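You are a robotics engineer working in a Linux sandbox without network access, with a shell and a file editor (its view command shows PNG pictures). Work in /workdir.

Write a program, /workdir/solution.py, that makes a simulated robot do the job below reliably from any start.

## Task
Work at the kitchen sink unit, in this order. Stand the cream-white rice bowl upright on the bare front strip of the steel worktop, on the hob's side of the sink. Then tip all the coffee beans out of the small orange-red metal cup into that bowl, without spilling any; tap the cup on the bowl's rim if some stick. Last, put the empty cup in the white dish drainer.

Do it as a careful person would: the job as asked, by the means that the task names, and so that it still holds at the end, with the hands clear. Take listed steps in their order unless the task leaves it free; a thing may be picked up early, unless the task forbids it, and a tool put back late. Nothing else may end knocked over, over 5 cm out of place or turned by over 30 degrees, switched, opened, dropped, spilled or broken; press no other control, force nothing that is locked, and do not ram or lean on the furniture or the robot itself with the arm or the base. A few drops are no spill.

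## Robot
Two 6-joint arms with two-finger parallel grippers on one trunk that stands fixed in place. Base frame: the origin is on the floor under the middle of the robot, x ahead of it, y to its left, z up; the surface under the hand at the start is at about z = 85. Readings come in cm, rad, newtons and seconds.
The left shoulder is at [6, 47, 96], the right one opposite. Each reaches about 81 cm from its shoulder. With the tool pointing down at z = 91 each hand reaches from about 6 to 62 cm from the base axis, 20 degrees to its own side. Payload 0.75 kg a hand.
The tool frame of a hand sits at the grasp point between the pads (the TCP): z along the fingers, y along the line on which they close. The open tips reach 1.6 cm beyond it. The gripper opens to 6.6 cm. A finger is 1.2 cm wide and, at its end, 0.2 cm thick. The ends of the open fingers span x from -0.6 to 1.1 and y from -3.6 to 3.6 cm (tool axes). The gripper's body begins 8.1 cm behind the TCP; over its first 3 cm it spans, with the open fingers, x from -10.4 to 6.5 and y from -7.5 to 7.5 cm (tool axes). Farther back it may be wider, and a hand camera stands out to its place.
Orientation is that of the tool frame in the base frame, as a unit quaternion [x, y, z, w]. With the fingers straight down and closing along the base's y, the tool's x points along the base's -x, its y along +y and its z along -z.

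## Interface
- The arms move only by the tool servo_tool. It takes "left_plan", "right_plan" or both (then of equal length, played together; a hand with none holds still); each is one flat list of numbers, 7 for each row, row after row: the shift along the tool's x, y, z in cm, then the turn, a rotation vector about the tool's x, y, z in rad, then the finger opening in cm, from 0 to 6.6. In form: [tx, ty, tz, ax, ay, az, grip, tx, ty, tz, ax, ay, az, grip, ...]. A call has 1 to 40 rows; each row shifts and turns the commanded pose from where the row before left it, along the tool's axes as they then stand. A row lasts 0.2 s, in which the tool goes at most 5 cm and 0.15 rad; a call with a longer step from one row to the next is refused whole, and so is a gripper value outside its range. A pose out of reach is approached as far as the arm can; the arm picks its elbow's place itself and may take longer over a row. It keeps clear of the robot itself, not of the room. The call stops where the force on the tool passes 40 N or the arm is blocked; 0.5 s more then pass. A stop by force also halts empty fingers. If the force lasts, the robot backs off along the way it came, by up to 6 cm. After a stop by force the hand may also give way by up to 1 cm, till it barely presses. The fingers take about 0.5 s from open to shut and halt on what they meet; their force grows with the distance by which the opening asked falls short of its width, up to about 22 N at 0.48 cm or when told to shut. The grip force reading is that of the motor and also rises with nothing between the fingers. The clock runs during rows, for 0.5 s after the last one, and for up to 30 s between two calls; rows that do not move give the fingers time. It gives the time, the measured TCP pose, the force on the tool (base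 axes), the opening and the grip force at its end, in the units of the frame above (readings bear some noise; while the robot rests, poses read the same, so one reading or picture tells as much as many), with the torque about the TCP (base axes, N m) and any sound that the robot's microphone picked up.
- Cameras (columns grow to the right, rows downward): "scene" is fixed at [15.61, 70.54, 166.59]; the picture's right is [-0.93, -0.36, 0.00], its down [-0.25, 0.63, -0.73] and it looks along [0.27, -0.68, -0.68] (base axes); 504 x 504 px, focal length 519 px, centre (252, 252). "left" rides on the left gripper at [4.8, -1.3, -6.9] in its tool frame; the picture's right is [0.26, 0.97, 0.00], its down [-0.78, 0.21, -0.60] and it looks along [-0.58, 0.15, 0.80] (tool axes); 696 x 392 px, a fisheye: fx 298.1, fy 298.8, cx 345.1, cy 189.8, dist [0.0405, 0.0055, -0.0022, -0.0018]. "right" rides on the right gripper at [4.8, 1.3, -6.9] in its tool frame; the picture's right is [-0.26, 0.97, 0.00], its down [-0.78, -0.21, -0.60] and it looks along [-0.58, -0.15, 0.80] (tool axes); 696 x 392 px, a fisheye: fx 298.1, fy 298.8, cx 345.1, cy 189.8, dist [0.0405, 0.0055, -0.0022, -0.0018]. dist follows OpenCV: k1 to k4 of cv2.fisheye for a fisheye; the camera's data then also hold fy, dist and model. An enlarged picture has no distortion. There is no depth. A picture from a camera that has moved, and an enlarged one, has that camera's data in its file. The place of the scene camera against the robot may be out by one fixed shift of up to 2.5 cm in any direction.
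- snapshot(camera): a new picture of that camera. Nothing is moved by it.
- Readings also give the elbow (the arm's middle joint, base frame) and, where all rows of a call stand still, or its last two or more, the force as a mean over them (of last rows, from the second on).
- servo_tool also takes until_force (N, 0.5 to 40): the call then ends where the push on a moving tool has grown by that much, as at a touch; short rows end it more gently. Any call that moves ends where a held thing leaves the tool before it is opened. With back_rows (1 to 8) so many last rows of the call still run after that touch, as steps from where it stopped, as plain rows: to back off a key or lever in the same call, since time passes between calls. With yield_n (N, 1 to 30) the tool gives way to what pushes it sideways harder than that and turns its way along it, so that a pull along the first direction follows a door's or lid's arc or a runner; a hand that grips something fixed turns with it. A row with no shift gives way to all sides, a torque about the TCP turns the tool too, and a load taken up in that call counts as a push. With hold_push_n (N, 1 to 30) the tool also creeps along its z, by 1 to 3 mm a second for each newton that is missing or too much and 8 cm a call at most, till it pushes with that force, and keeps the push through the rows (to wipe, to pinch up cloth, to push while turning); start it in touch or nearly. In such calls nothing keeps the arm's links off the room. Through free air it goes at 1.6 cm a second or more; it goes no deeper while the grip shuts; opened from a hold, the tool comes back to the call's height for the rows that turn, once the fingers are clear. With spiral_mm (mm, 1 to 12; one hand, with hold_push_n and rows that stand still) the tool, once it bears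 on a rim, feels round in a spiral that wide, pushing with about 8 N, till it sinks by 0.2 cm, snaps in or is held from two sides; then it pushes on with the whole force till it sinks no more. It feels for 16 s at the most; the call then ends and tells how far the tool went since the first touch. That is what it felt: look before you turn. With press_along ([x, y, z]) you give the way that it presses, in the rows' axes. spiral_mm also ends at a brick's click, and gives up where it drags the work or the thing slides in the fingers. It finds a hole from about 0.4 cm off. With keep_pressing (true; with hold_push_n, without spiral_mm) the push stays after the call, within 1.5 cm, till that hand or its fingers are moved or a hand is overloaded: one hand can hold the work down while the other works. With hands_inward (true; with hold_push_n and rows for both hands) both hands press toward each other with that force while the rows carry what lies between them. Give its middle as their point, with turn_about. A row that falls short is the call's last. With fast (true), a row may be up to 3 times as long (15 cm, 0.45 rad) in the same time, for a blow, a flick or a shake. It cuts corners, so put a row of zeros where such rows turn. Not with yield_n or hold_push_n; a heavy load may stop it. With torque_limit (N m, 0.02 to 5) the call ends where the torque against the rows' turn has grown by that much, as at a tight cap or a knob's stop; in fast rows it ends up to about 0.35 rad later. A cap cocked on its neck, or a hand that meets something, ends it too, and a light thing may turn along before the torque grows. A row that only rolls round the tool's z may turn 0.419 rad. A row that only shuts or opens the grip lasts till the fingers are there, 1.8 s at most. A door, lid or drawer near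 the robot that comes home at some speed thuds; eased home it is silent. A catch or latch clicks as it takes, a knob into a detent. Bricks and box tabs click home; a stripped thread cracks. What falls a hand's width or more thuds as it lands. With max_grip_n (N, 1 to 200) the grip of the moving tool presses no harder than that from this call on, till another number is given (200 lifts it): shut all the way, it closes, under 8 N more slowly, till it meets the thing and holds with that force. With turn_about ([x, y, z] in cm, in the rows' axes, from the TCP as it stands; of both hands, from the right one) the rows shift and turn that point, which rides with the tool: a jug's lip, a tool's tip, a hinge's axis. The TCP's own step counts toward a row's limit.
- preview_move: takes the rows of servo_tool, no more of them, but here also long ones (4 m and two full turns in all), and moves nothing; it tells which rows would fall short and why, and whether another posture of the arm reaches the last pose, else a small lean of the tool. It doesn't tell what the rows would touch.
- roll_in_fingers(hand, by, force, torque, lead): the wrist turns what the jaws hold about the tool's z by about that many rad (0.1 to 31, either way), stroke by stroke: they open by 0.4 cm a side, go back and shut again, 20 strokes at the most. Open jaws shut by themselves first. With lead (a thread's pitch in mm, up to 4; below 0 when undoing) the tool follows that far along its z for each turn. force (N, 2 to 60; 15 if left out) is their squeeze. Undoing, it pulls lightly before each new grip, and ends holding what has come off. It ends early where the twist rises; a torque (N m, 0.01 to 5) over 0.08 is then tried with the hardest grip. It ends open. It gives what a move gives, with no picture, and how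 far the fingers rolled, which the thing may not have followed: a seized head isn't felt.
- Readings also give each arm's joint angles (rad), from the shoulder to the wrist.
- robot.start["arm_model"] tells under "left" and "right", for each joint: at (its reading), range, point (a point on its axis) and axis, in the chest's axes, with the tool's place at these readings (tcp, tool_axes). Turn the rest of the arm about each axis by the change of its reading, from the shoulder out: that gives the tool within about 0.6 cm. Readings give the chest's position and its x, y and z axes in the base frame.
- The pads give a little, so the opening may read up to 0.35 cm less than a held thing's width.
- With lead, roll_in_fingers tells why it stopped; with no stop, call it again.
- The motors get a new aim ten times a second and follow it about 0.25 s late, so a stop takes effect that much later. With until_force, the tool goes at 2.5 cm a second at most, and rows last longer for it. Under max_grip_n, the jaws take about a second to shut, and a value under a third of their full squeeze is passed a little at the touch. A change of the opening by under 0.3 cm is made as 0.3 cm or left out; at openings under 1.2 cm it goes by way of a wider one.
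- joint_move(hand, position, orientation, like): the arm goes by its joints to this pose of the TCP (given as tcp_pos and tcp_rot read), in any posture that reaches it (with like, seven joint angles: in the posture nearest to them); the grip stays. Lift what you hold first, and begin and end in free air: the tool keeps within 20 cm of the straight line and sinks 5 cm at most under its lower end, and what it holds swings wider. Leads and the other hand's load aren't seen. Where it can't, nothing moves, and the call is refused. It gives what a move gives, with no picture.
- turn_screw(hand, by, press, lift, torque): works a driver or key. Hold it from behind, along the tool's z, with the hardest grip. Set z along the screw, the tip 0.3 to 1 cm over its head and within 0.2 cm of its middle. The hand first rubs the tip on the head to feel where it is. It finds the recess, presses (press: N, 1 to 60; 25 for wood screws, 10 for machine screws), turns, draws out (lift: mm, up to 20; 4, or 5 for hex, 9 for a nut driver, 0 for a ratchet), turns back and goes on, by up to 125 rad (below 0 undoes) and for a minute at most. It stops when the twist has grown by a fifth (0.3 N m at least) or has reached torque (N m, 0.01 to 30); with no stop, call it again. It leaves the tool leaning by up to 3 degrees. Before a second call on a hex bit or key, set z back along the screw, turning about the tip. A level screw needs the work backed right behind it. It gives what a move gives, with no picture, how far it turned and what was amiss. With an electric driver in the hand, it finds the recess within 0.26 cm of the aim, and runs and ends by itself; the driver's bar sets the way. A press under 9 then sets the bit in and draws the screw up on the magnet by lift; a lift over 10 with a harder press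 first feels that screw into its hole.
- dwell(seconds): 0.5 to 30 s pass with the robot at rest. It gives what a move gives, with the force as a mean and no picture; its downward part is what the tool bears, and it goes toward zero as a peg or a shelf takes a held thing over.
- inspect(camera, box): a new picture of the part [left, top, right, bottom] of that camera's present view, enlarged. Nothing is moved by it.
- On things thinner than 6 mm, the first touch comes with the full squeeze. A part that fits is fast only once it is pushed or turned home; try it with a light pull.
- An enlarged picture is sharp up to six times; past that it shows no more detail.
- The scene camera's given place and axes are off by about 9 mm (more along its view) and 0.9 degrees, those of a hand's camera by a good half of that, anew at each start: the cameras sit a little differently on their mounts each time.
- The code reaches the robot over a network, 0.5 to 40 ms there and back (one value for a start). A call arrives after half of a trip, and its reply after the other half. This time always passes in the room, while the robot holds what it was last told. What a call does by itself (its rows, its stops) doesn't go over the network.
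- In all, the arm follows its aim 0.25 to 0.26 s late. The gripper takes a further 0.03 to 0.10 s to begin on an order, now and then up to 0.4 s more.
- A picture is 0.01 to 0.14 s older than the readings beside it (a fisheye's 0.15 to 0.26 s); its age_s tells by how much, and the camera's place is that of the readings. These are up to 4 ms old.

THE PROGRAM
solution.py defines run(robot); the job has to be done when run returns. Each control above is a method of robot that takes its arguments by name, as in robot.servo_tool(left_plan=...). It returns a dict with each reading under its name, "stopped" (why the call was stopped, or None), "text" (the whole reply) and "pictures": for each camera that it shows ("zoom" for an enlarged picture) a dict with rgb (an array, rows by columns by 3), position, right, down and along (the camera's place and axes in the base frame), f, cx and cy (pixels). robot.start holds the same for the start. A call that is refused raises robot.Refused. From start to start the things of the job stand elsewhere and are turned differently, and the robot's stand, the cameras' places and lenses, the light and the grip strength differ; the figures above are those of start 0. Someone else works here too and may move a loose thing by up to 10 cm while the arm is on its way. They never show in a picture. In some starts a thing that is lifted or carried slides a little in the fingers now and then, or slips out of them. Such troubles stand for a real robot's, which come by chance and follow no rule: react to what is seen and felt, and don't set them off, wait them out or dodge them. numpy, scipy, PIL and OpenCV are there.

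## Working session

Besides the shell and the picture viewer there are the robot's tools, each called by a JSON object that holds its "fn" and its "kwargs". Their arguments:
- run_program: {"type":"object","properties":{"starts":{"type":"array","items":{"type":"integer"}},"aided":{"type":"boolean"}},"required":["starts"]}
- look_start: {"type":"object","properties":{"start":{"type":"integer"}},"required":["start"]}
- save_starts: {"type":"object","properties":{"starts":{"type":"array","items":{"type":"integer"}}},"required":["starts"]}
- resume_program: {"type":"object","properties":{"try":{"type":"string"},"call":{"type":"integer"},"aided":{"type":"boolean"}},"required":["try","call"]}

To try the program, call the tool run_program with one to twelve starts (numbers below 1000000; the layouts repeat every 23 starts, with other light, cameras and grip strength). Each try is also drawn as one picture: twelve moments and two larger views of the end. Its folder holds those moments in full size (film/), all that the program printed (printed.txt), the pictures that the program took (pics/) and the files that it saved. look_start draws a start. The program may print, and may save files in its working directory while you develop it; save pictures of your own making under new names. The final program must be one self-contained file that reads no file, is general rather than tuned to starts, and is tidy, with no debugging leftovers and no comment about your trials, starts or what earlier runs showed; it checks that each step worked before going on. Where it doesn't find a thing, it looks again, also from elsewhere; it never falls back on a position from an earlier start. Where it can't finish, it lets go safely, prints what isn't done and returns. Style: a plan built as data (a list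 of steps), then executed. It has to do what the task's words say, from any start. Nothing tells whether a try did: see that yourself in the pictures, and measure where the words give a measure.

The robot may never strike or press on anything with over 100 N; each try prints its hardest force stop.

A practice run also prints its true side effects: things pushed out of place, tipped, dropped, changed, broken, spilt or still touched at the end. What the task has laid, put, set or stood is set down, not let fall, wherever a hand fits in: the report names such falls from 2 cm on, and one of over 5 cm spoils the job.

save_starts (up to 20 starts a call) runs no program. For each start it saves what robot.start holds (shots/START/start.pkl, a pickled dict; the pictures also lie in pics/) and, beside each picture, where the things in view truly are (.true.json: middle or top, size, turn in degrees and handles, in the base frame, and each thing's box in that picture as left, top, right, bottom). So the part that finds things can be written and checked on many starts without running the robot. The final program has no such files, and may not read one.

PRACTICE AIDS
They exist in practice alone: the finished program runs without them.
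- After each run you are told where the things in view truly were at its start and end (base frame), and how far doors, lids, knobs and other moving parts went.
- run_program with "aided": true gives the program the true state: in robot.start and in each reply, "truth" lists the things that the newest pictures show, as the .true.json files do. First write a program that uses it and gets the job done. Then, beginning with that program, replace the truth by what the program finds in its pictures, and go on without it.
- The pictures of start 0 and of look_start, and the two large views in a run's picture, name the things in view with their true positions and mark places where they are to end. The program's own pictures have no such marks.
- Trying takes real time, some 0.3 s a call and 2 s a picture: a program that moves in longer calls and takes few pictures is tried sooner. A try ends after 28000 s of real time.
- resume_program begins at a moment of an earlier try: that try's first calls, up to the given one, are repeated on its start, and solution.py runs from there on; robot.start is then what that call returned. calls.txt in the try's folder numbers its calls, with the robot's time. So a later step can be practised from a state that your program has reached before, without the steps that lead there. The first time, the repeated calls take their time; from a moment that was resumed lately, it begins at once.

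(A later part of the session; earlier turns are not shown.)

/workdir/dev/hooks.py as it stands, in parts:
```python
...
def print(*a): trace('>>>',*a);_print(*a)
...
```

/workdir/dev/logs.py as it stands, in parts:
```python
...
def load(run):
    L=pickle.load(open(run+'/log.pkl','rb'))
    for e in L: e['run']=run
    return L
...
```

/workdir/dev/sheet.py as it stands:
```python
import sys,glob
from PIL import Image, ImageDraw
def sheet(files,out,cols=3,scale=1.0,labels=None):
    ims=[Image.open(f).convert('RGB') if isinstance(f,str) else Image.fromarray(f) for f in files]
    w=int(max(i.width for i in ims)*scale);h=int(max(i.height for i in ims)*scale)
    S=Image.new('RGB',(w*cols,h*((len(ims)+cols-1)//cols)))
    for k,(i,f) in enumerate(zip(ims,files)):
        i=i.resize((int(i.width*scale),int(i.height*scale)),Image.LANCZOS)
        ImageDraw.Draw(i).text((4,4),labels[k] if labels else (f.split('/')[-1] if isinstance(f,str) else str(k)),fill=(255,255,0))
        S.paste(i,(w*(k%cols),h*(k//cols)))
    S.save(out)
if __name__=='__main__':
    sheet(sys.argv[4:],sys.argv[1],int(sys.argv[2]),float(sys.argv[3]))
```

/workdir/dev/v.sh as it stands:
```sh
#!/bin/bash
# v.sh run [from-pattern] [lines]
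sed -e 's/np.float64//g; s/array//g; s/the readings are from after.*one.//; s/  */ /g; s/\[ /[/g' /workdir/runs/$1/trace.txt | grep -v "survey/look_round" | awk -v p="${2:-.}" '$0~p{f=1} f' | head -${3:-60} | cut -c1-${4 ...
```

View /workdir/runs/014_start41/film.png

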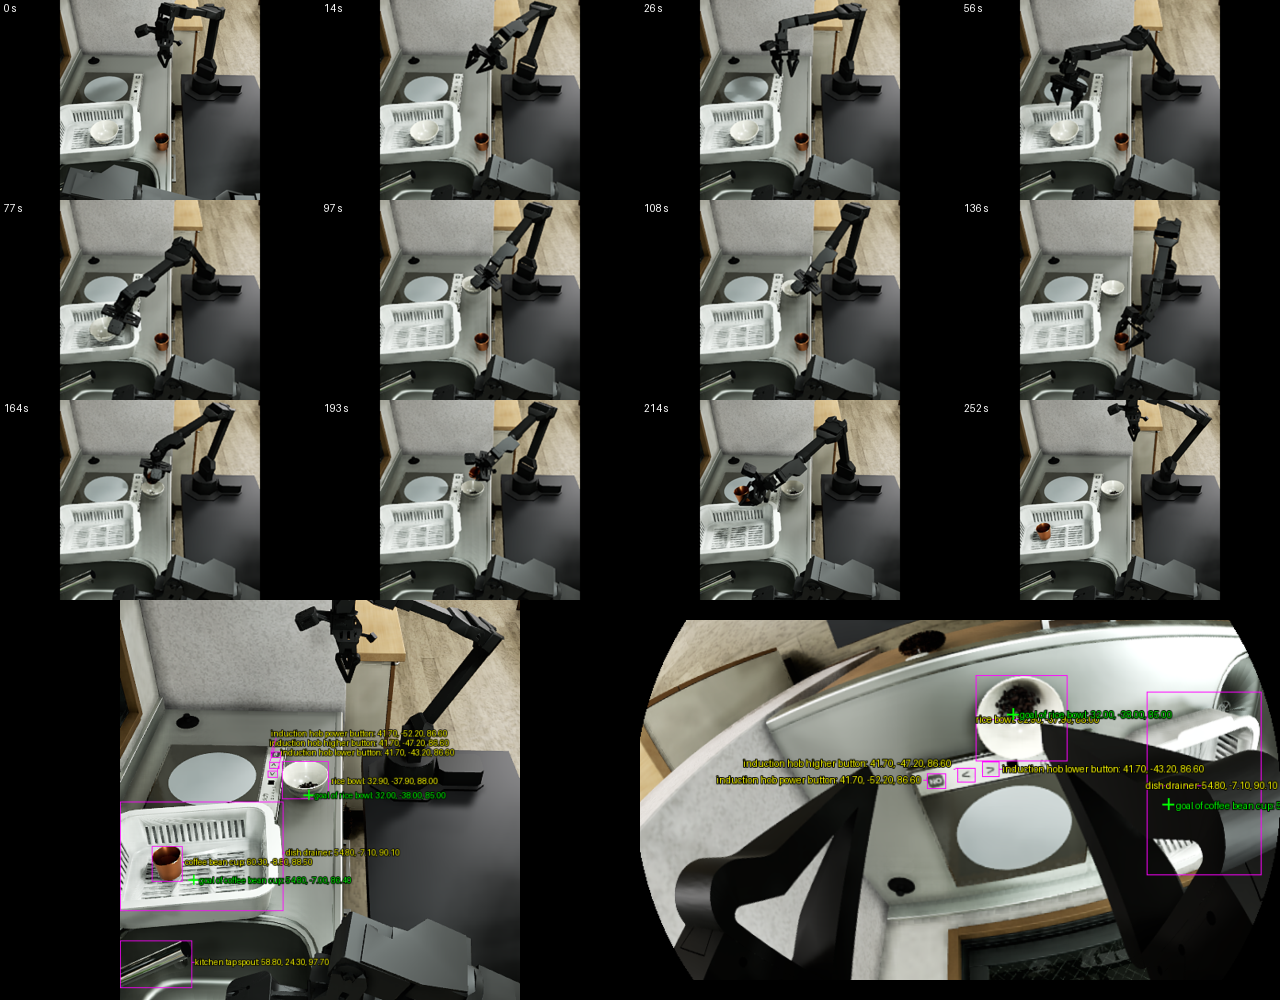

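```bash
cd /workdir && dev/v.sh 014_start41 "take_bowl/pick_up" 150 190
```

```text
39 r 66.2 take_bowl/pick_up/travel/move p [43.9 -5.71 98.62] -goal [-0.01 0.09 0.49] F [5. 6. 6.] gap 6.59 B [51.0, -7.1, 89.0] 1 C [27.2, -4.7, 87.7] 5
40 r 67.4 take_bowl/pick_up/track p [43.84 -5.79 97.74] -goal [-0.06 0.01 -0.38] F [7. 10. 5.] gap 3.51 B [51.0, -7.1, 89.0] 1 C [27.2, -4.7, 87.7] 5
41 r 68.3 take_bowl/pick_up p [43.83 -5.79 97.72] -goal [-0.07 0.01 -0.4 ] F [7. 9. 6.] gap 3.51 B [51.0, -7.1, 89.0] 1 C [27.2, -4.7, 87.7] 5
42 PIC 13 take_bowl/pick_up
 fit [51.76 -7.22 91.39] tilt 1 shift [0.02 -0.03 -0.02] support [0.82]
 NOTE bowl [51.76 -7.22 91.39] tilt 1 true [51.0, -7.1, 89.0]
43 r 69.3 take_bowl/pick_up/track p [44.31 -5.8 97.11] -goal [-0.17 0.12 0.65] F [2. 3. 6.] gap 3.51 B [51.0, -7.1, 89.0] 1 C [27.2, -4.7, 87.7] 5
44 r 70.2 take_bowl/pick_up/track p [44.99 -5.98 95.1 ] -goal [-0.06 0.06 0.3 ] F [1. 3. 6.] gap 3.51 B [51.0, -7.1, 89.0] 1 C [27.2, -4.7, 87.7] 5
45 r 71.1 take_bowl/pick_up p [45. -5.99 95. ] -goal [-0.05 0.05 0.2 ] F [2. 4. 5.] gap 3.51 B [51.0, -7.1, 89.0] 1 C [27.2, -4.7, 87.7] 5
46 PIC 14 take_bowl/pick_up
 fit [51.76 -7.22 91.4 ] tilt 1 shift [-0. 0. 0.01] support [0.82]
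 NOTE bowl [51.76 -7.22 91.4 ] tilt 1 true [51.0, -7.1, 89.0]
47 r 72.1 take_bowl/pick_up/track p [45.57 -6.05 93.39] -goal [0.04 0.07 0. ] F [2. 3. 6.] gap 3.51 B [51.0, -7.1, 89.0] 1 C [27.2, -4.7, 87.7] 5
48 r 73.0 take_bowl/pick_up/track p [46.12 -6.18 91.99] -goal [0.11 0.02 0.02] F [3. 3. 5.] gap 3.51 B [51.0, -7.1, 89.0] 1 C [27.2, -4.7, 87.7] 5
49 r 73.9 take_bowl/pick_up/track p [46.42 -6.26 90.55] -goal [-0.07 0.03 -0. ] F [1. 3. 4.] gap 3.51 B [51.0, -7.1, 89.0] 1 C [27.2, -4.7, 87.7] 5
50 r 75.4 take_bowl/pick_up/set_grip p [46.57 -6.38 90.55] -goal [0.08 -0.09 -0. ] F [-0. 1. 7.] gap 0.38 B [50.9, -6.7, 89.1] 2 C [27.2, -4.7, 87.7] 5
51 r 77.3 take_bowl/pick_up/move p [46.46 -6.36 92.76] -goal [-0.03 -0.08 -0.8 ] F [-12. -17. -6.] gap 0.36 B [50.7, -6.7, 91.1] 2 C [27.2, -4.7, 87.7] 5
52 r 79.8 stand_bowl/move p [44.94 -5.9 100.95] -goal [0.05 0.1 -2.05] F [-5. -8. -9.] gap 0.36 B [49.1, -6.3, 99.3] 3 C [27.2, -4.7, 87.7] 5
53 r 80.9 stand_bowl/settle p [44.71 -6.08 104.16] -goal [-0.18 -0.08 1.16] F [-10. -14. -10.] gap 0.36 B [48.9, -6.4, 102.5] 2 C [27.2, -4.7, 87.7] 5
54 r 82.0 stand_bowl/settle p [44.88 -5.9 103.42] -goal [-0.01 0.11 0.42] F [9. 12. 7.] gap 0.36 B [49.0, -6.2, 101.8] 2 C [27.2, -4.7, 87.7] 5
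55 r 86.1 stand_bowl/move p [27.72 -34.05 101.03] -goal [-0.09 0.2 -0.28] F [8. 11. 3.] gap 0.27 B [31.3, -36.8, 99.5] 5 C [27.2, -4.7, 87.7] 5
56 r 87.3 stand_bowl/set_down/lower_to_touch p [27.78 -34.25 100.21] -goal [-0.12 0.07 -0.14] F [6. 8. 4.] gap 0.27 B [31.3, -37.0, 98.7] 5 C [27.2, -4.7, 87.7] 5
57 r 88.4 stand_bowl/set_down/lower_to_touch p [27.92 -34.32 99.5 ] -goal [-0.07 0.07 0.12] F [2. 5. 4.] gap 0.27 B [31.5, -37.1, 98.0] 5 C [27.2, -4.7, 87.7] 5
58 r 89.5 stand_bowl/set_down/lower_to_touch p [28.14 -34.35 98.72] -goal [0.06 0.11 0.31] F [-1. 2. 5.] gap 0.27 B [31.7, -37.1, 97.2] 4 C [27.2, -4.7, 87.7] 5
59 r 90.6 stand_bowl/set_down/lower_to_touch p [28.33 -34.67 97.91] -goal [0.16 -0.13 0.46] F [-1. 1. 7.] gap 0.27 B [31.9, -37.4, 96.4] 4 C [27.2, -4.7, 87.7] 5
60 r 91.7 stand_bowl/set_down/lower_to_touch p [28.27 -34.67 96.92] -goal [0.01 -0.05 0.44] F [-1. 0. 5.] gap 0.27 B [31.9, -37.4, 95.4] 4 C [27.2, -4.7, 87.7] 5
61 r 92.8 stand_bowl/set_down/lower_to_touch p [28.42 -34.67 95.89] -goal [0.07 0.02 0.37] F [1. 0. 6.] gap 0.27 B [32.0, -37.5, 94.4] 5 C [27.2, -4.7, 87.7] 5
62 r 93.9 stand_bowl/set_down/lower_to_touch p [28.39 -34.71 94.91] -goal [-0.05 0.06 0.36] F [-1. 2. 6.] gap 0.27 B [32.0, -37.5, 93.4] 5 C [27.2, -4.7, 87.7] 5
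63 r 95.0 stand_bowl/set_down/lower_to_touch p [28.36 -34.73 93.99] -goal [-0.17 0.12 0.41] F [-1. 2. 6.] gap 0.27 B [32.0, -37.5, 92.5] 4 C [27.2, -4.7, 87.7] 5
64 r 96.1 stand_bowl/set_down/lower_to_touch p [28.57 -34.82 93.01] -goal [-0.05 0.1 0.39] F [-0. 1. 6.] gap 0.27 B [32.2, -37.6, 91.5] 4 C [27.2, -4.7, 87.7] 5
65 r 97.2 stand_bowl/set_down/lower_to_touch p [28.75 -34.92 92.15] -goal [0.04 0.08 0.5 ] F [-1. 2. 6.] gap 0.27 B [32.4, -37.7, 90.7] 4 C [27.2, -4.7, 87.7] 5
66 r 98.1 stand_bowl/set_down/lower_to_touch p [28.67 -35.04 91.86] -goal [-0.03 -0.05 0.5 ] F [-1. 1. 6.] gap 0.27 B [32.3, -37.8, 90.4] 4 C [27.2, -4.7, 87.7] 5
67 r 99.0 stand_bowl/set_down/lower_to_touch p [28.78 -35.03 91.64] -goal [0.07 -0.04 0.56] F [-1. 1. 6.] gap 0.27 B [32.4, -37.8, 90.1] 4 C [27.2, -4.7, 87.7] 5
68 r 100.0 stand_bowl/set_down/lower_to_touch p [28.83 -35.13 91.26] -goal [0.12 -0.13 0.47] F [-0. 0. 6.] gap 0.27 B [32.5, -37.9, 89.8] 5 C [27.2, -4.7, 87.7] 5
69 r 100.9 stand_bowl/set_down/lower_to_touch p [28.74 -35.16 90.95] -goal [0.03 -0.16 0.45] F [0. 0. 6.] gap 0.27 B [32.4, -37.9, 89.5] 5 C [27.2, -4.7, 87.7] 5
70 r 101.8 stand_bowl/set_down/lower_to_touch p [28.81 -35.01 90.61] -goal [0.1 -0.01 0.39] F [-0. -1. 6.] gap 0.27 B [32.5, -37.8, 89.2] 5 C [27.2, -4.7, 87.7] 5
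71 r 102.7 stand_bowl/set_down/lower_to_touch p [28.73 -34.91 90.39] -goal [0.02 0.08 0.46] F [1. 0. 6.] gap 0.27 B [32.4, -37.7, 88.9] 5 C [27.2, -4.7, 87.7] 5
72 r 103.6 stand_bowl/set_down/lower_to_touch p [28.63 -35.01 90.06] -goal [-0.08 -0.02 0.43] F [-0. 1. 7.] gap 0.27 B [32.3, -37.8, 88.6] 5 C [27.2, -4.7, 87.7] 5
73 r 104.5 stand_bowl/set_down/lower_to_touch p [28.64 -34.93 89.67] -goal [-0.06 0.06 0.32] F [1. 0. 7.] gap 0.27 B [32.3, -37.7, 88.2] 5 C [27.2, -4.7, 87.7] 5
74 r 105.4 stand_bowl/set_down/lower_to_touch p [28.7 -34.89 89.54] -goal [-0.01 0.11 0.48] F [-1. 1. 12.] gap 0.27 B [32.4, -37.7, 88.1] 5 C [27.2, -4.7, 87.7] 5
75 r 106.3 stand_bowl/set_down/lower_to_touch p [28.77 -34.87 89.5 ] -goal [0.06 0.13 0.72] F [-2. 1. 16.] gap 0.27 B [32.5, -37.7, 88.2] 6 C [27.2, -4.7, 87.7] 5
76 r 107.2 stand_bowl/set_down/lower_to_touch p [28.86 -34.85 89.41] -goal [0.15 0.14 0.92] F [-7. 1. 23.] gap 0.27 B [32.6, -37.6, 88.2] 7 C [27.2, -4.7, 87.7] 5
77 r 108.1 stand_bowl/set_down/lower_to_touch p [28.85 -34.89 89.42] -goal [0.14 0.1 0.93] F [-4. -2. 3.] gap 0.27 B [32.6, -37.6, 88.2] 7 C [27.2, -4.7, 87.7] 5
78 r 109.6 stand_bowl/set_down/set_grip p [28.78 -35. 89.36] -goal [0.04 0.29 0.35] F [-1. -1. 2.] gap 3.49 B [32.9, -37.9, 88.0] 0 C [27.2, -4.7, 87.7] 5
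79 r 112.9 stand_bowl/set_down/move p [27.82 -34.63 99.71] -goal [-0.03 -0.1 -0.56] F [4. 1. -10.] gap 3.49 B [32.9, -37.9, 88.0] 0 C [27.2, -4.7, 87.7] 5
80 r 116.1 stand_bowl/locate/travel/move p [35.05 -37.47 102.23] -goal [-0.46 0.15 -0.06] F [-15. -3. -6.] gap 6.57 B [32.9, -37.9, 88.0] 0 C [27.2, -4.7, 87.7] 5
81 r 117.0 stand_bowl/locate p [35.06 -37.46 102.24] -goal [-0.45 0.16 -0.05] F [-14. -3. -5.] gap 6.57 B [32.9, -37.9, 88.0] 0 C [27.2, -4.7, 87.7] 5
82 PIC 15 stand_bowl/locate
 fit [33.79 -38.01 90.42] tilt 4 shift [0.29 -0.01 -0.48] support [0.95]
 fit [33.79 -38. 90.42] tilt 4 shift [0.98 0.44 -0.48] support [0.95]
 NOTE bowl [33.79 -38.01 90.42] tilt 4 true [32.9, -37.9, 88.0]
83 r 121.1 take_cup/locate/travel/move p [27.3 -3.29 101.5 ] -goal [-0.02 -0.01 -0.02] F [-9. -26. -9.] gap 6.57 B [32.9, -37.9, 88.0] 0 C [27.2, -4.7, 87.7] 5
84 r 122.0 take_cup/locate p [27.3 -3.28 101.51] -goal [-0.02 -0. -0.01] F [-9. -24. -8.] gap 6.57 B [32.9, -37.9, 88.0] 0 C [27.2, -4.7, 87.7] 5
85 PIC 16 take_cup/locate
 fit [28.23 -4.78 90.32] tilt 3 shift [-0.02 -0.28 0.22] support [1.]
 fit [28.25 -4.78 90.39] tilt 6 shift [-0.06 0.03 0.46] support [1.]
 NOTE cup [28.23 -4.78 90.32] tilt 3 true [27.2, -4.7, 87.7]
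 PLAN pour right 0.2s (-40, -1)
 PLAN stowage right 1.2s (([58.46, -9.02, 89.4 ]), 'yaw 0 lean 55')
 PLAN cup_grasp right 0.0s (([28.14, -4.77, 88.52]), 'yaw 40 lean 55')
86 r 129.1 take_cup/pick_up/travel/move p [23.14 -9.15 94.18] -goal [0.02 -0.17 1.07] F [1. 1. 6.] gap 6.57 B [32.9, -37.9, 88.0] 0 C [27.2, -4.7, 87.7] 5
87 r 129.8 take_cup/pick_up/track p [23.11 -8.9 93.24] -goal [-0.01 0.09 0.13] F [1. 0. 6.] gap 6.57 B [32.9, -37.9, 88.0] 0 C [27.2, -4.7, 87.7] 5
88 r 130.8 take_cup/pick_up p [23.11 -8.91 93.19] -goal [-0.01 0.08 0.08] F [0. 1. 6.] gap 6.57 B [32.9, -37.9, 88.0] 0 C [27.2, -4.7, 87.7] 5
89 PIC 17 take_cup/pick_up
 fit [28.11 -4.79 90.02] tilt 7 shift [-0.13 -0.01 -0.3 ] support [1.]
 NOTE cup [28.11 -4.79 90.02] tilt 7 true [27.2, -4.7, 87.7]
90 r 131.8 take_cup/pick_up/track p [23.82 -8.41 91.49] -goal [-0.27 -0.33 -0.47] F [-4. -11. 3.] gap 6.57 B [32.9, -37.9, 88.0] 0 C [27.2, -4.7, 87.7] 5
91 r 132.7 take_cup/pick_up/track p [24.99 -7.23 90.44] -goal [-0.07 -0.04 -0.38] F [-4. -12. 4.] gap 6.57 B [32.9, -37.9, 88.0] 0 C [27.2, -4.7, 87.7] 5
92 r 133.6 take_cup/pick_up p [25. -7.15 90.37] -goal [-0.06 0.03 -0.44] F [-3. -11. 4.] gap 6.57 B [32.9, -37.9, 88.0] 0 C [27.2, -4.7, 87.7] 5
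93 PIC 18 take_cup/pick_up
 fit [28.32 -4.7 89.91] tilt 7 shift [0.22 0.09 -0.11] support [0.91]
 NOTE cup [28.32 -4.7 89.91] tilt 7 true [27.2, -4.7, 87.7]
94 r 134.6 take_cup/pick_up/track p [26.03 -6.35 90.1 ] -goal [-0.04 0.01 0.18] F [-5. -12. 4.] gap 6.57 B [32.9, -37.9, 88.0] 0 C [27.2, -4.7, 87.7] 5
95 r 135.5 take_cup/pick_up/track p [27.07 -5.42 89.23] -goal [-0.02 0.11 0.21] F [-5. -11. 5.] gap 6.57 B [32.9, -37.9, 88.0] 0 C [27.2, -4.7, 87.7] 5
96 r 136.4 take_cup/pick_up/track p [28.08 -4.68 87.99] -goal [-0.01 0.01 -0.13] F [-5. -11. 5.] gap 6.57 B [32.9, -37.9, 88.0] 0 C [27.2, -4.7, 87.7] 5
97 r 137.9 take_cup/pick_up/set_grip p [28.1 -4.66 87.94] -goal [0. 0.04 -0.18] F [-4. -12. 3.] gap 5.08 B [32.9, -37.9, 88.0] 0 C [27.3, -4.8, 87.9] 5
98 r 139.8 take_cup/pick_up/move p [27.99 -5.19 89.68] -goal [-0.11 -0.49 -1.44] F [1. -0. -11.] gap 5.08 B [32.9, -37.9, 88.0] 0 C [27.1, -5.3, 89.7] 7
99 r 140.7 take_cup/check_grip p [27.96 -5.17 89.71] -goal [-0.13 -0.47 -1.41] F [1. -1. -9.] gap 5.08 B [32.9, -37.9, 88.0] 0 C [27.1, -5.3, 89.7] 7
100 PIC 19 take_cup/check_grip
 fit [28.09 -5.09 91.24] tilt 8 shift [0.08 0.04 -0.19] support [0.4]
 HELD [-1.47 0. -1.03] lean 55
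 PLAN pour right 0.2s (-40, -1)
101 r 143.1 pour/aim_at_bowl/move p [28.03 -4.9 97.96] -goal [-0.06 -0.2 -1.54] F [2. 1. -10.] gap 5.08 B [32.9, -37.9, 88.0] 0 C [27.1, -5.1, 98.0] 7
102 r 146.8 pour/aim_at_bowl/move p [34.68 -26.7 100.13] -goal [-0.38 0.39 -0.87] F [2. 4. -7.] gap 5.08 B [32.9, -37.9, 88.0] 0 C [33.6, -26.7, 100.3] 30
103 r 147.7 pour/aim_at_bowl p [34.68 -26.71 100.21] -goal [-0.38 0.38 -0.79] F [1. 3. -8.] gap 5.08 B [32.9, -37.9, 88.0] 0 C [33.6, -26.7, 100.4] 30
104 PIC 20 pour/aim_at_bowl
 fit [33.75 -38.21 90.29] tilt 1 shift [0.5 -0.71 -0.61] support [0.92]
 fit [33.76 -38.21 90.29] tilt 1 shift [-0.03 -0.2 -0.14] support [0.91]
 NOTE bowl [33.75 -38.21 90.29] tilt 1 true [32.9, -37.9, 88.0]
105 r 148.8 pour/check_grip p [34.69 -26.7 100.25] -goal [-0.37 0.39 -0.75] F [2. 5. -6.] gap 5.08 B [32.9, -37.9, 88.0] 0 C [33.6, -26.7, 100.4] 30
106 PIC 21 pour/check_grip
 fit [35.72 -26.9 102.24] tilt 31 shift [0.3 -0.07 0.41] support [0.83]
 HELD [-1.94 -0.02 -1.24] lean 61
 PLAN pour right 0.2s (-40, -1)
107 r 151.7 pour/move p [33.76 -37.98 97.48] -goal [-0.04 0.35 0.33] F [-0. 0. 6.] gap 5.02 B [32.9, -37.9, 88.0] 0 C [32.7, -37.8, 97.6] 0
108 r 152.6 pour/check_grip p [33.77 -38.02 97.45] -goal [-0.03 0.32 0.3 ] F [0. 1. 4.] gap 5.02 B [32.9, -37.9, 88.0] 0 C [32.7, -37.9, 97.5] 1
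109 PIC 22 pour/check_grip
 fit [33.5 -38.01 99.63] tilt 4 shift [-0.12 -0. -0.05] support [0.84]
 HELD [-1.85 -0.1 -1.29] lean 63
110 r 154.0 pour/track p [33.81 -38.42 94.57] -goal [0.05 0.02 -0.18] F [4. 8. -2.] gap 5.02 B [32.9, -37.9, 88.0] 0 C [32.8, -38.3, 94.7] 4
111 r 155.4 pour/track p [32.47 -39.07 94.6 ] -goal [-0.11 -0.22 -0.4 ] F [2. 7. -8.] gap 5.02 B [32.9, -37.9, 88.0] 0 C [31.4, -39.0, 94.8] 19
112 r 156.7 pour/track p [31.6 -39.55 94.83] -goal [-0.17 -0.24 -0.2 ] F [-1. 3. -10.] gap 5.02 B [32.9, -37.9, 88.0] 0 C [30.5, -39.5, 95.1] 33
113 r 158.1 pour/track p [31.32 -39.78 94.72] -goal [-0.14 0.05 -0.17] F [0. 2. -9.] gap 5.02 B [32.9, -37.9, 88.0] 0 C [30.2, -39.9, 95.1] 45
114 r 159.4 pour/track p [31.78 -40.29 94.52] -goal [-0.11 -0. -0.09] F [-0. 1. -8.] gap 5.02 B [32.9, -37.9, 88.0] 0 C [30.7, -40.5, 94.9] 56
115 r 160.7 pour/track p [32.41 -40.61 94.79] -goal [-0.03 0.05 0.48] F [-10. -3. -3.] gap 5.02 B [32.9, -37.9, 88.0] 0 C [31.4, -40.9, 95.2] 63
116 r 161.6 pour/check_grip p [32.43 -40.6 94.8 ] -goal [-0.01 0.06 0.49] F [-10. -2. -2.] gap 5.02 B [32.9, -37.9, 88.0] 0 C [31.4, -40.9, 95.3] 63
117 PIC 23 pour/check_grip
 fit [33.28 -38.94 96.07] tilt 64 shift [-0.03 0.02 0.03] support [0.79]
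 HELD [-1.85 -0.08 -1.33] lean 62
118 r 163.0 pour/track p [33.17 -40.9 94.31] -goal [-0.04 0.07 0.2 ] F [-12. -3. -2.] gap 4.94 B [32.9, -37.9, 88.0] 0 C [32.4, -40.9, 94.9] 66
119 r 164.3 pour/track p [33.96 -41.01 93.98] -goal [-0.05 0.01 0.03] F [-11. -3. -1.] gap 4.94 B [32.9, -37.9, 88.0] 0 C [33.2, -41.0, 94.6] 70
120 r 165.8 pour/track p [35. -40.75 93.96] -goal [0.17 0.08 0.1 ] F [-10. -3. -4.] gap 4.94 B [32.9, -37.9, 88.0] 0 C [34.2, -40.7, 94.6] 71
121 r 167.3 pour/track p [35.6 -40.42 93.84] -goal [0.05 -0.04 -0.03] F [-11. -5. -4.] gap 4.85 B [32.9, -37.9, 88.0] 0 C [34.7, -40.2, 94.7] 73
122 r 168.2 pour/track p [35.86 -40.13 93.95] -goal [-0.01 -0.04 0.07] F [-11. -5. -4.] gap 4.85 B [32.9, -37.9, 88.0] 0 C [34.9, -39.9, 94.8] 72
123 r 169.2 pour/check_grip p [35.88 -40.11 93.97] -goal [0.01 -0.02 0.09] F [-11. -3. -3.] gap 4.85 B [32.9, -37.9, 88.0] 0 C [34.9, -39.9, 94.8] 72
124 PIC 24 pour/check_grip
 fit [33.87 -38.37 95.12] tilt 74 shift [-0.54 0.31 0.31] support [0.89]
 HELD [-2.36 0.03 -1.78] lean 60
125 r 170.6 pour/track p [36.83 -40.4 93.75] -goal [0.39 0.03 0.21] F [3. 1. 5.] gap 4.85 B [32.9, -37.9, 88.0] 0 C [35.8, -40.1, 94.5] 78
126 r 171.9 pour/track p [36.5 -40.37 93.11] -goal [0.09 0.03 -0.45] F [11. 4. -0.] gap 4.85 B [32.9, -37.9, 88.0] 0 C [35.5, -40.1, 93.9] 84
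127 r 173.2 pour/track p [36.5 -40.37 93.57] -goal [0.14 -0.01 -0.29] F [14. 4. -4.] gap 4.85 B [32.9, -37.9, 88.0] 0 C [35.5, -40.1, 94.3] 90
128 r 174.5 pour/track p [36.16 -40.18 94.08] -goal [-0.1 0.11 -0.07] F [12. 6. -3.] gap 4.85 B [32.9, -37.9, 88.0] 0 C [35.1, -39.8, 94.8] 96
129 r 175.4 pour/track p [36.15 -40.23 94.41] -goal [-0.04 -0.01 0.12] F [10. 7. -2.] gap 4.85 B [32.9, -37.9, 88.0] 0 C [35.1, -39.9, 95.1] 100
130 r 176.3 pour/check_grip p [36.13 -40.27 94.39] -goal [-0.06 -0.05 0.11] F [11. 6. -3.] gap 4.85 B [32.9, -37.9, 88.0] 0 C [35.0, -39.9, 95.0] 100
131 PIC 25 pour/check_grip
 fit [33.9 -38.38 94.18] tilt 102 shift [-0.01 -0. 0.01] support [0.85]
 HELD [-2.36 0.04 -1.79] lean 61
132 r 177.7 pour/track p [35.94 -39.93 95.09] -goal [0.02 0.05 0.59] F [3. 0. 4.] gap 4.85 B [32.9, -37.9, 88.0] 0 C [34.8, -39.6, 95.7] 106
133 r 179.1 pour/track p [35.54 -39.74 94.86] -goal [-0.1 0.01 0.17] F [2. -0. 6.] gap 4.85 B [32.9, -37.9, 88.0] 0 C [34.4, -39.4, 95.4] 112
134 r 180.3 pour/track p [35.35 -39.48 94.89] -goal [0.02 0.03 0.04] F [2. -0. 6.] gap 4.85 B [32.9, -37.9, 88.0] 0 C [34.2, -39.1, 95.4] 118
135 r 181.7 pour/track p [35.11 -39.21 94.95] -goal [0.1 0.04 -0.01] F [3. 0. 6.] gap 4.85 B [32.9, -37.9, 88.0] 0 C [34.0, -38.8, 95.4] 124
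136 r 182.6 pour/track p [34.86 -39.19 95.1 ] -goal [-0. -0.06 0.1 ] F [3. 0. 6.] gap 4.85 B [32.9, -37.9, 88.0] 0 C [33.7, -38.8, 95.5] 127
137 r 184.7 pour p [34.81 -39.23 95.05] -goal [-0.04 -0.11 0.05] F [0. -1. 4.] gap 4.85 B [32.9, -37.9, 88.0] 0 C [33.7, -38.8, 95.5] 128
138 r 193.2 pour/move p [31.52 -39.68 96.77] -goal [-2.56 -1.35 0.11] F [10. 6. 1.] gap 4.85 B [32.9, -37.9, 88.0] 0 C [30.7, -39.4, 97.6] 42
139 r 196.3 pour/move p [34.04 -38.32 96.98] -goal [-0.03 0.01 0.32] F [0. -2. 4.] gap 4.85 B [32.9, -37.9, 88.0] 0 C [33.0, -38.1, 97.7] 5
140 r 198.4 empty_cup/beans_in_cup/travel/move p [34.07 -38.26 102.4 ] -goal [-0.01 0.07 -0.6 ] F [1. 1. -10.] gap 4.85 B [32.9, -37.9, 88.0] 0 C [32.9, -38.0, 103.1] 5
141 r 201.9 empty_cup/beans_in_cup/travel/move p [32.36 -11.33 101.21] -goal [-0.11 -0.32 0.29] F [-0. -9. 2.] gap 4.6 B [32.9, -37.9, 88.0] 0 C [30.8, -10.5, 102.4] 44
142 l 205.2 empty_cup/beans_in_cup/travel/move p [32.78 8.24 116.89] -goal [-0.2 0.32 -0.12] F [-6. 6. -2.] gap 6.59 B [32.9, -37.9, 88.0] 0 C [30.8, -10.5, 102.4] 44
143 l 206.1 empty_cup/beans_in_cup p [32.81 8.2 116.85] -goal [-0.17 0.28 -0.16] F [-7. 6. -3.] gap 6.59 B [32.9, -37.9, 88.0] 0 C [30.8, -10.5, 102.4] 44
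144 PIC 26 empty_cup/beans_in_cup
145 PIC 27 empty_cup/beans_in_cup
146 l 209.5 empty_cup/beans_in_cup/park/travel/move p [24.06 44.04 115.89] -goal [0.06 0.04 -0.11] F [8. -3. 8.] gap 6.59 B [32.9, -37.9, 88.0] 0 C [30.8, -10.4, 102.4] 44
147 r 210.4 stow_cup/check_grip p [32.33 -11.28 101.16] -goal [-0.14 -0.26 0.24] F [-1. -5. 2.] gap 4.6 B [32.9, -37.9, 88.0] 0 C [30.7, -10.4, 102.3] 44
148 PIC 28 stow_cup/check_grip
 fit [31.39 -8.74 103.89] tilt 44 shift [-0.26 0.51 0.7 ] support [0.8]
 HELD [-3.03 -0.07 -2.39] lean 61
 PLAN stowage right 1.2s (([61.59, -8.62, 87.34]), 'yaw 0 lean 54')
149 r 214.3 stow_cup/travel/move p [52.28 -13.22 102.78] -goal [-0.39 0.08 -0.22] F [-10. -8. -1.] gap 4.49 B [32.9, -37.9, 88.0] 0 C [51.0, -13.1, 105.1] 7
150 PIC 29 stow_cup/drainer_stayed/scene
 UNMOVED 0.67
```

```bash
cd /workdir && dev/v.sh 014_start41 "UNMOVED" 50 190; for r in 25 37 59 39 40 41 35 34; do echo == $r; grep -E "HELD" runs/014_start$r/trace.txt | sed -e 's/  */ /g' | tr '\n' ';' | sed 's/ HELD//g'; echo;  grep -oE "gap [0-9.]+" runs/014_start$r/trace.txt | uniq | tr '\n' ' ' | sed 's/gap //g'; echo; done
```

```text
 UNMOVED 0.67
151 r 215.9 stow_cup/move p [58.61 -8.3 97.31] -goal [-0.55 0.32 -0.3 ] F [-16. -17. -2.] gap 4.49 B [32.9, -37.9, 88.0] 0 C [57.4, -8.2, 99.7] 7
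152 r 216.8 stow_cup/check_grip p [58.7 -8.22 97.34] -goal [-0.46 0.4 -0.27] F [-16. -18. -2.] gap 4.49 B [32.9, -37.9, 88.0] 0 C [57.5, -8.2, 99.7] 7
153 PIC 30 stow_cup/check_grip
 fit [58.62 -8.2 101.7 ] tilt 7 shift [0.08 0.11 0.57] support [0.84]
 HELD [-3.54 0.05 -2.66] lean 61
154 r 218.3 stow_cup/set_down/lower_to_touch p [59.36 -8.75 96.5 ] -goal [-0.04 -0.13 -0.18] F [-13. -13. 0.] gap 4.49 B [32.9, -37.9, 88.0] 0 C [58.1, -8.6, 98.9] 7
155 r 219.4 stow_cup/set_down/lower_to_touch p [59.6 -8.69 95.56] -goal [-0.03 -0.05 -0.2 ] F [-16. -14. -0.] gap 4.49 B [32.9, -37.9, 88.0] 0 C [58.4, -8.6, 98.0] 7
156 r 220.5 stow_cup/set_down/lower_to_touch p [59.88 -8.67 94.56] -goal [0.01 -0.02 -0.28] F [-14. -13. 2.] gap 4.49 B [32.9, -37.9, 88.0] 0 C [58.7, -8.6, 97.0] 7
157 r 221.6 stow_cup/set_down/lower_to_touch p [60.13 -8.63 93.91] -goal [0.02 0.03 0. ] F [-7. -7. 2.] gap 4.49 B [32.9, -37.9, 88.0] 0 C [58.9, -8.5, 96.3] 7
158 r 222.7 stow_cup/set_down/lower_to_touch p [60.35 -8.62 92.92] -goal [0.01 0.06 -0.06] F [-10. -8. 3.] gap 4.49 B [32.9, -37.9, 88.0] 0 C [59.2, -8.6, 95.3] 7
159 r 223.8 stow_cup/set_down/lower_to_touch p [60.59 -8.7 92. ] -goal [0.01 -0.01 -0.06] F [-10. -10. 3.] gap 4.49 B [32.9, -37.9, 88.0] 0 C [59.4, -8.6, 94.4] 7
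160 r 224.9 stow_cup/set_down/lower_to_touch p [60.95 -8.84 90.98] -goal [0.14 -0.14 -0.16] F [-11. -10. 3.] gap 4.49 B [32.9, -37.9, 88.0] 0 C [59.8, -8.7, 93.4] 7
161 r 226.0 stow_cup/set_down/lower_to_touch p [61.04 -8.8 90.12] -goal [-0. -0.09 -0.1 ] F [-9. -10. 4.] gap 4.49 B [32.9, -37.9, 88.0] 0 C [59.9, -8.7, 92.5] 7
162 r 227.1 stow_cup/set_down/lower_to_touch p [61.1 -8.66 89.06] -goal [-0.18 0.06 -0.23] F [-15. -13. 3.] gap 4.49 B [32.9, -37.9, 88.0] 0 C [60.0, -8.5, 91.5] 7
163 r 228.3 stow_cup/set_down/lower_to_touch p [61.34 -8.69 88.14] -goal [-0.17 0.04 -0.24] F [-18. -16. 4.] gap 4.49 B [32.9, -37.9, 88.0] 0 C [60.2, -8.6, 90.6] 7
164 r 229.2 stow_cup/set_down/lower_to_touch p [61.51 -8.65 87.94] -goal [-0. 0.08 -0.14] F [-18. -16. 2.] gap 4.49 B [32.9, -37.9, 88.0] 0 C [60.4, -8.5, 90.4] 7
165 r 230.1 stow_cup/set_down/lower_to_touch p [61.64 -8.71 87.89] -goal [0.13 0.02 0.09] F [-7. -5. 5.] gap 4.49 B [32.9, -37.9, 88.0] 0 C [60.5, -8.6, 90.3] 7
166 r 231.0 stow_cup/set_down/lower_to_touch p [61.7 -8.68 87.69] -goal [0.19 0.05 0.18] F [-4. -3. 5.] gap 4.49 B [32.9, -37.9, 88.0] 0 C [60.6, -8.6, 90.1] 7
167 r 231.9 stow_cup/set_down/lower_to_touch p [61.69 -8.7 87.64] -goal [0.18 0.03 0.42] F [2. 3. 4.] gap 4.49 B [32.9, -37.9, 88.0] 0 C [60.6, -8.6, 90.0] 6
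168 r 232.8 stow_cup/set_down/lower_to_touch p [61.72 -8.75 87.4 ] -goal [0.21 -0.02 0.47] F [2. 3. 5.] gap 4.49 B [32.9, -37.9, 88.0] 0 C [60.6, -8.7, 89.8] 6
169 r 233.7 stow_cup/set_down/lower_to_touch p [61.62 -8.81 87.13] -goal [0.11 -0.08 0.48] F [4. 5. 5.] gap 4.49 B [32.9, -37.9, 88.0] 0 C [60.5, -8.7, 89.6] 6
170 r 234.6 stow_cup/set_down/lower_to_touch p [61.63 -8.81 87.11] -goal [0.11 -0.07 0.75] F [8. 7. 5.] gap 4.49 B [32.9, -37.9, 88.0] 0 C [60.5, -8.8, 89.5] 6
171 r 235.5 stow_cup/set_down/lower_to_touch p [61.65 -8.78 87.11] -goal [0.14 -0.05 1.04] F [4. 4. 8.] gap 4.49 B [32.9, -37.9, 88.0] 0 C [60.5, -8.7, 89.5] 6
172 r 236.4 stow_cup/set_down/lower_to_touch p [61.65 -8.8 87.1 ] -goal [0.14 -0.07 1.02] F [6. 6. 4.] gap 4.49 B [32.9, -37.9, 88.0] 0 C [60.5, -8.7, 89.5] 6
173 r 237.9 stow_cup/set_down/set_grip p [61.64 -8.8 87.11] -goal [0.2 0.08 0.4 ] F [9. 9. 5.] gap 6.59 B [32.9, -37.9, 88.0] 0 C [60.3, -8.8, 88.5] 1
174 r 241.0 stow_cup/set_down/move p [58.79 -8.94 94.05] -goal [-0.22 -0.06 -2.92] F [4. 2. -7.] gap 6.59 B [32.9, -37.9, 88.0] 0 C [60.3, -8.8, 88.5] 1
175 r 242.3 stow_cup/set_down/settle p [59. -8.66 96.11] -goal [-0.01 0.22 -0.86] F [1. -0. -9.] gap 6.59 B [32.9, -37.9, 88.0] 0 C [60.3, -8.8, 88.5] 1
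176 r 243.7 stow_cup/locate/travel/move p [59.06 -8.62 96.47] -goal [-0.12 0.22 -3.03] F [1. 1. -9.] gap 6.59 B [32.9, -37.9, 88.0] 0 C [60.3, -8.8, 88.5] 1
177 r 246.2 stow_cup/locate/travel/move p [56.16 -11.45 98.78] -goal [0.01 0.19 -2.47] F [-3. -2. -8.] gap 6.59 B [32.9, -37.9, 88.0] 0 C [60.3, -8.8, 88.5] 1
178 r 247.1 stow_cup/locate p [56.18 -11.43 98.87] -goal [0.03 0.21 -2.38] F [-2. -0. -8.] gap 6.59 B [32.9, -37.9, 88.0] 0 C [60.3, -8.8, 88.5] 1
179 PIC 31 stow_cup/locate
 fit [60.98 -9.05 90.55] tilt 2 shift [-2.02 -0.8 0.45] support [1.]
 fit [60.97 -9.06 90.56] tilt 2 shift [-0.47 -0.37 -0.64] support [1.]
 NOTE cup [60.98 -9.05 90.55] tilt 2 true [60.3, -8.8, 88.5]
180 r 251.6 withdraw/park/travel/move p [24.23 -44.29 115.91] -goal [0.23 -0.29 -0.09] F [10. 2. 9.] gap 6.59 B [32.9, -37.9, 88.0] 0 C [60.3, -8.8, 88.5] 1
>>> The job is done.
== 25
 [-1.6 -0.09 -0.71] lean 56; [-1.63 -0.07 -0.64] lean 56; [-1.59 -0.2 -0.56] lean 59; [-1.61 -0.14 -0.66] lean 56; [-1.61 -0.07 -0.58] lean 57; [-1.59 -0.11 -0.61] lean 57; [-1.59 -0.18 -0.66] lean 57; [-1.6 -0.06 -0.71] lean 55;
6.6 3.5 0.5 3.5 6.6 5.18 6.6 5.18 6.57 
== 37
 [-1.77 -0.13 -0.72] lean 63; [-1.76 -0.07 -0.84] lean 61; [-1.78 -0.04 -0.76] lean 62; [-1.76 -0.05 -0.82] lean 61; [-1.75 -0.03 -0.81] lean 61; [-1.75 -0.06 -0.76] lean 62; [-1.71 -0.06 -1.02] lean 62; [-1.73 -0.01 -0.99] lean 62;
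6.6 3.5 0.48 0.47 0.44 0.41 0.4 3.5 6.6 5.26 5.25 5.15 6.6 5.15 6.6 
== 59
 [-1.52 0.09 -0.59] lean 60; [-1.48 0.21 -0.67] lean 60; [-1.48 0.22 -0.66] lean 60; [-1.46 0.18 -0.76] lean 59; [-1.49 0.22 -0.66] lean 60; [-1.5 0.24 -0.63] lean 61; [-1.48 0.21 -0.71] lean 60; [-1.5 0.23 -0.65] lean 60;
6.6 3.51 0.26 0.23 3.54 6.6 5.36 5.33 6.6 5.33 6.6 
== 39
 [-1.63 -0.09 -0.82] lean 56; [-1.64 -0.11 -0.81] lean 55; [-1.61 -0.09 -0.87] lean 55; [-1.64 -0.14 -0.77] lean 56; [-1.65 -0.04 -0.77] lean 57; [-1.64 -0.02 -0.82] lean 56; [-1.64 -0.02 -0.82] lean 56; [-1.64 -0.02 -0.82] lean 56;
6.6 3.5 0.51 3.5 6.6 5.15 5.13 5.15 5.13 5.08 5.06 4.83 6.6 4.83 6.6 
== 40
 [-1.6 -0.04 -0.67] lean 56; [-1.59 -0. -0.74] lean 55; [-1.59 -0.01 -0.74] lean 55; [-1.55 0.05 -0.86] lean 54; [-1.59 0.07 -0.71] lean 56; [-1.59 0.08 -0.7 ] lean 56; [-1.58 0.04 -0.72] lean 56; [-1.6 0.14 -0.64] lean 56;
6.6 3.51 0.48 0.45 0.48 3.48 6.57 5.19 5.16 6.6 5.16 6.54 
== 41
 [-1.47 0. -1.03] lean 55; [-1.94 -0.02 -1.24] lean 61; [-1.85 -0.1 -1.29] lean 63; [-1.85 -0.08 -1.33] lean 62; [-2.36 0.03 -1.78] lean 60; [-2.36 0.04 -1.79] lean 61; [-3.03 -0.07 -2.39] lean 61; [-3.54 0.05 -2.66] lean 61;
6.59 3.51 0.38 0.36 0.27 3.49 6.57 5.08 5.02 4.94 4.85 4.6 6.59 4.6 4.49 6.59 
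== 35
 [-1.58 0.07 -0.86] lean 57; [-1.6 0.09 -0.81] lean 58; [-1.58 0.14 -0.9 ] lean 56; [-1.52 0.03 -1.02] lean 55; [-1.57 0.11 -0.87] lean 57; [-1.66 0.15 -1.07] lean 54; [-1.69 0.14 -0.99] lean 55; [-1.68 0.15 -0.97] lean 55;
6.6 3.49 0.49 3.49 6.6 5.16 5.14 5.16 5.14 5.16 5.14 5.16 5.14 5.16 5.14 5.16 5.12 5.1 5.12 5.1 6.6 5.1 6.6 
== 34
 [-1.7 -0.07 -0.77] lean 64; [-1.76 -0.07 -0.91] lean 63; [-1.74 -0.12 -0.8 ] lean 66; [-1.72 -0.18 -0.77] lean 66; [-1.73 -0.1 -0.84] lean 66; [-1.83 -0.06 -0.94] lean 66; [-2.12 0.01 -2.05] lean 58; [-2.15 0.01 -1.85] lean 59;
6.59 3.51 0.5 0.48 0.5 3.51 6.59 5.29 5.25 5.23 5.25 5.23 5.25 5.23 5.25 5.19 5.1 5.08 4.91 4.89 4.83 6.59 4.83 6.59 
```

```bash
cd /workdir && cat dev/logs.py dev/lib.py dev/ed.py; cat > dev/zooms.py <<'EOF'
import sys,pickle,cv2,numpy as np,glob
out,cols,size=sys.argv[1],int(sys.argv[2]),int(sys.argv[3])
ims=[]
for r in sys.argv[4:]:
    try: log=pickle.load(open(r+'/log.pkl','rb'))
    except Exception as e: continue
    for k,e in enumerate(log):
        if e['cam']=='zoom':
            im=cv2.imdecode(np.frombuffer(e['pic']['png'],np.uint8),1)[...,::-1].copy()
            sh=im.shape
            im=cv2.resize(im,(size,size),interpolation=cv2.INTER_AREA)
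            cv2.putText(im,r.split('/')[-1][-11:]+':%d'%k,(2,12),0,0.4,(0,255,0),1)
            ims.append(im)
print(len(ims),sh)
while len(ims)%cols: ims.append(np.zeros_like(ims[0]))
cv2.imwrite(out,np.vstack([np.hstack(ims[i:i+cols]) for i in range(0,len(ims),cols)]))
EOF
python3 dev/zooms.py /tmp/z.png 4 320 runs/013* runs/014*
```

```text
import pickle,cv2,numpy as np,glob,sys,os
sys.path.insert(0,os.path.dirname(__file__))
from sheet import sheet
def load(run):
    L=pickle.load(open(run+'/log.pkl','rb'))
    for e in L: e['run']=run
    return L
def img(e):
    if 'rgb' not in e['pic']: e['pic']['rgb']=cv2.imdecode(np.frombuffer(e['pic']['png'],np.uint8),1)
    return e['pic']['rgb']
def T(e,name):
    for k,t in e['truth'].items():
        if name in k: return t
    return {}
if __name__=='__main__':
    out,cols,scale,tags=sys.argv[1:5];tags=tags.split(',');ims=[];lab=[]
    for run in sys.argv[5:]:
        for e in load(run):
            if e['tag'] in tags or tags==['all']: ims.append(img(e));lab.append(run.split('/')[-1]+' '+e['tag'])
    sheet(ims,out,int(cols),float(scale),lab)
import pickle,types,numpy as np,glob,os,sys
def build(*files):
    files=files or sorted(glob.glob('/workdir/src/*.py'))
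    ns={};exec(compile('\n'.join(open(os.path.join('/workdir',f)).read() for f in files),'src','exec'),ns);return types.SimpleNamespace(**ns),ns
class Fake:
    class Refused(Exception): pass
    def __init__(s,n=0): s.start=pickle.load(open(f'/workdir/shots/{n}/start.pkl','rb'))
def sub(p,*pairs):
    p='/workdir/src/'+p;s=open(p).read()
    for a,b in zip(pairs[::2],pairs[1::2]):
        assert s.count(a)==1,(p,a,s.count(a))
        s=s.replace(a,b)
    open(p,'w').write(s)
def between(p,a,b,new):
    p='/workdir/src/'+p;s=open(p).read();i=s.index(a);j=s.index(b,i) if b else len(s)
    open(p,'w').write(s[:i]+new+s[j:])
11 (696, 696, 3)
```

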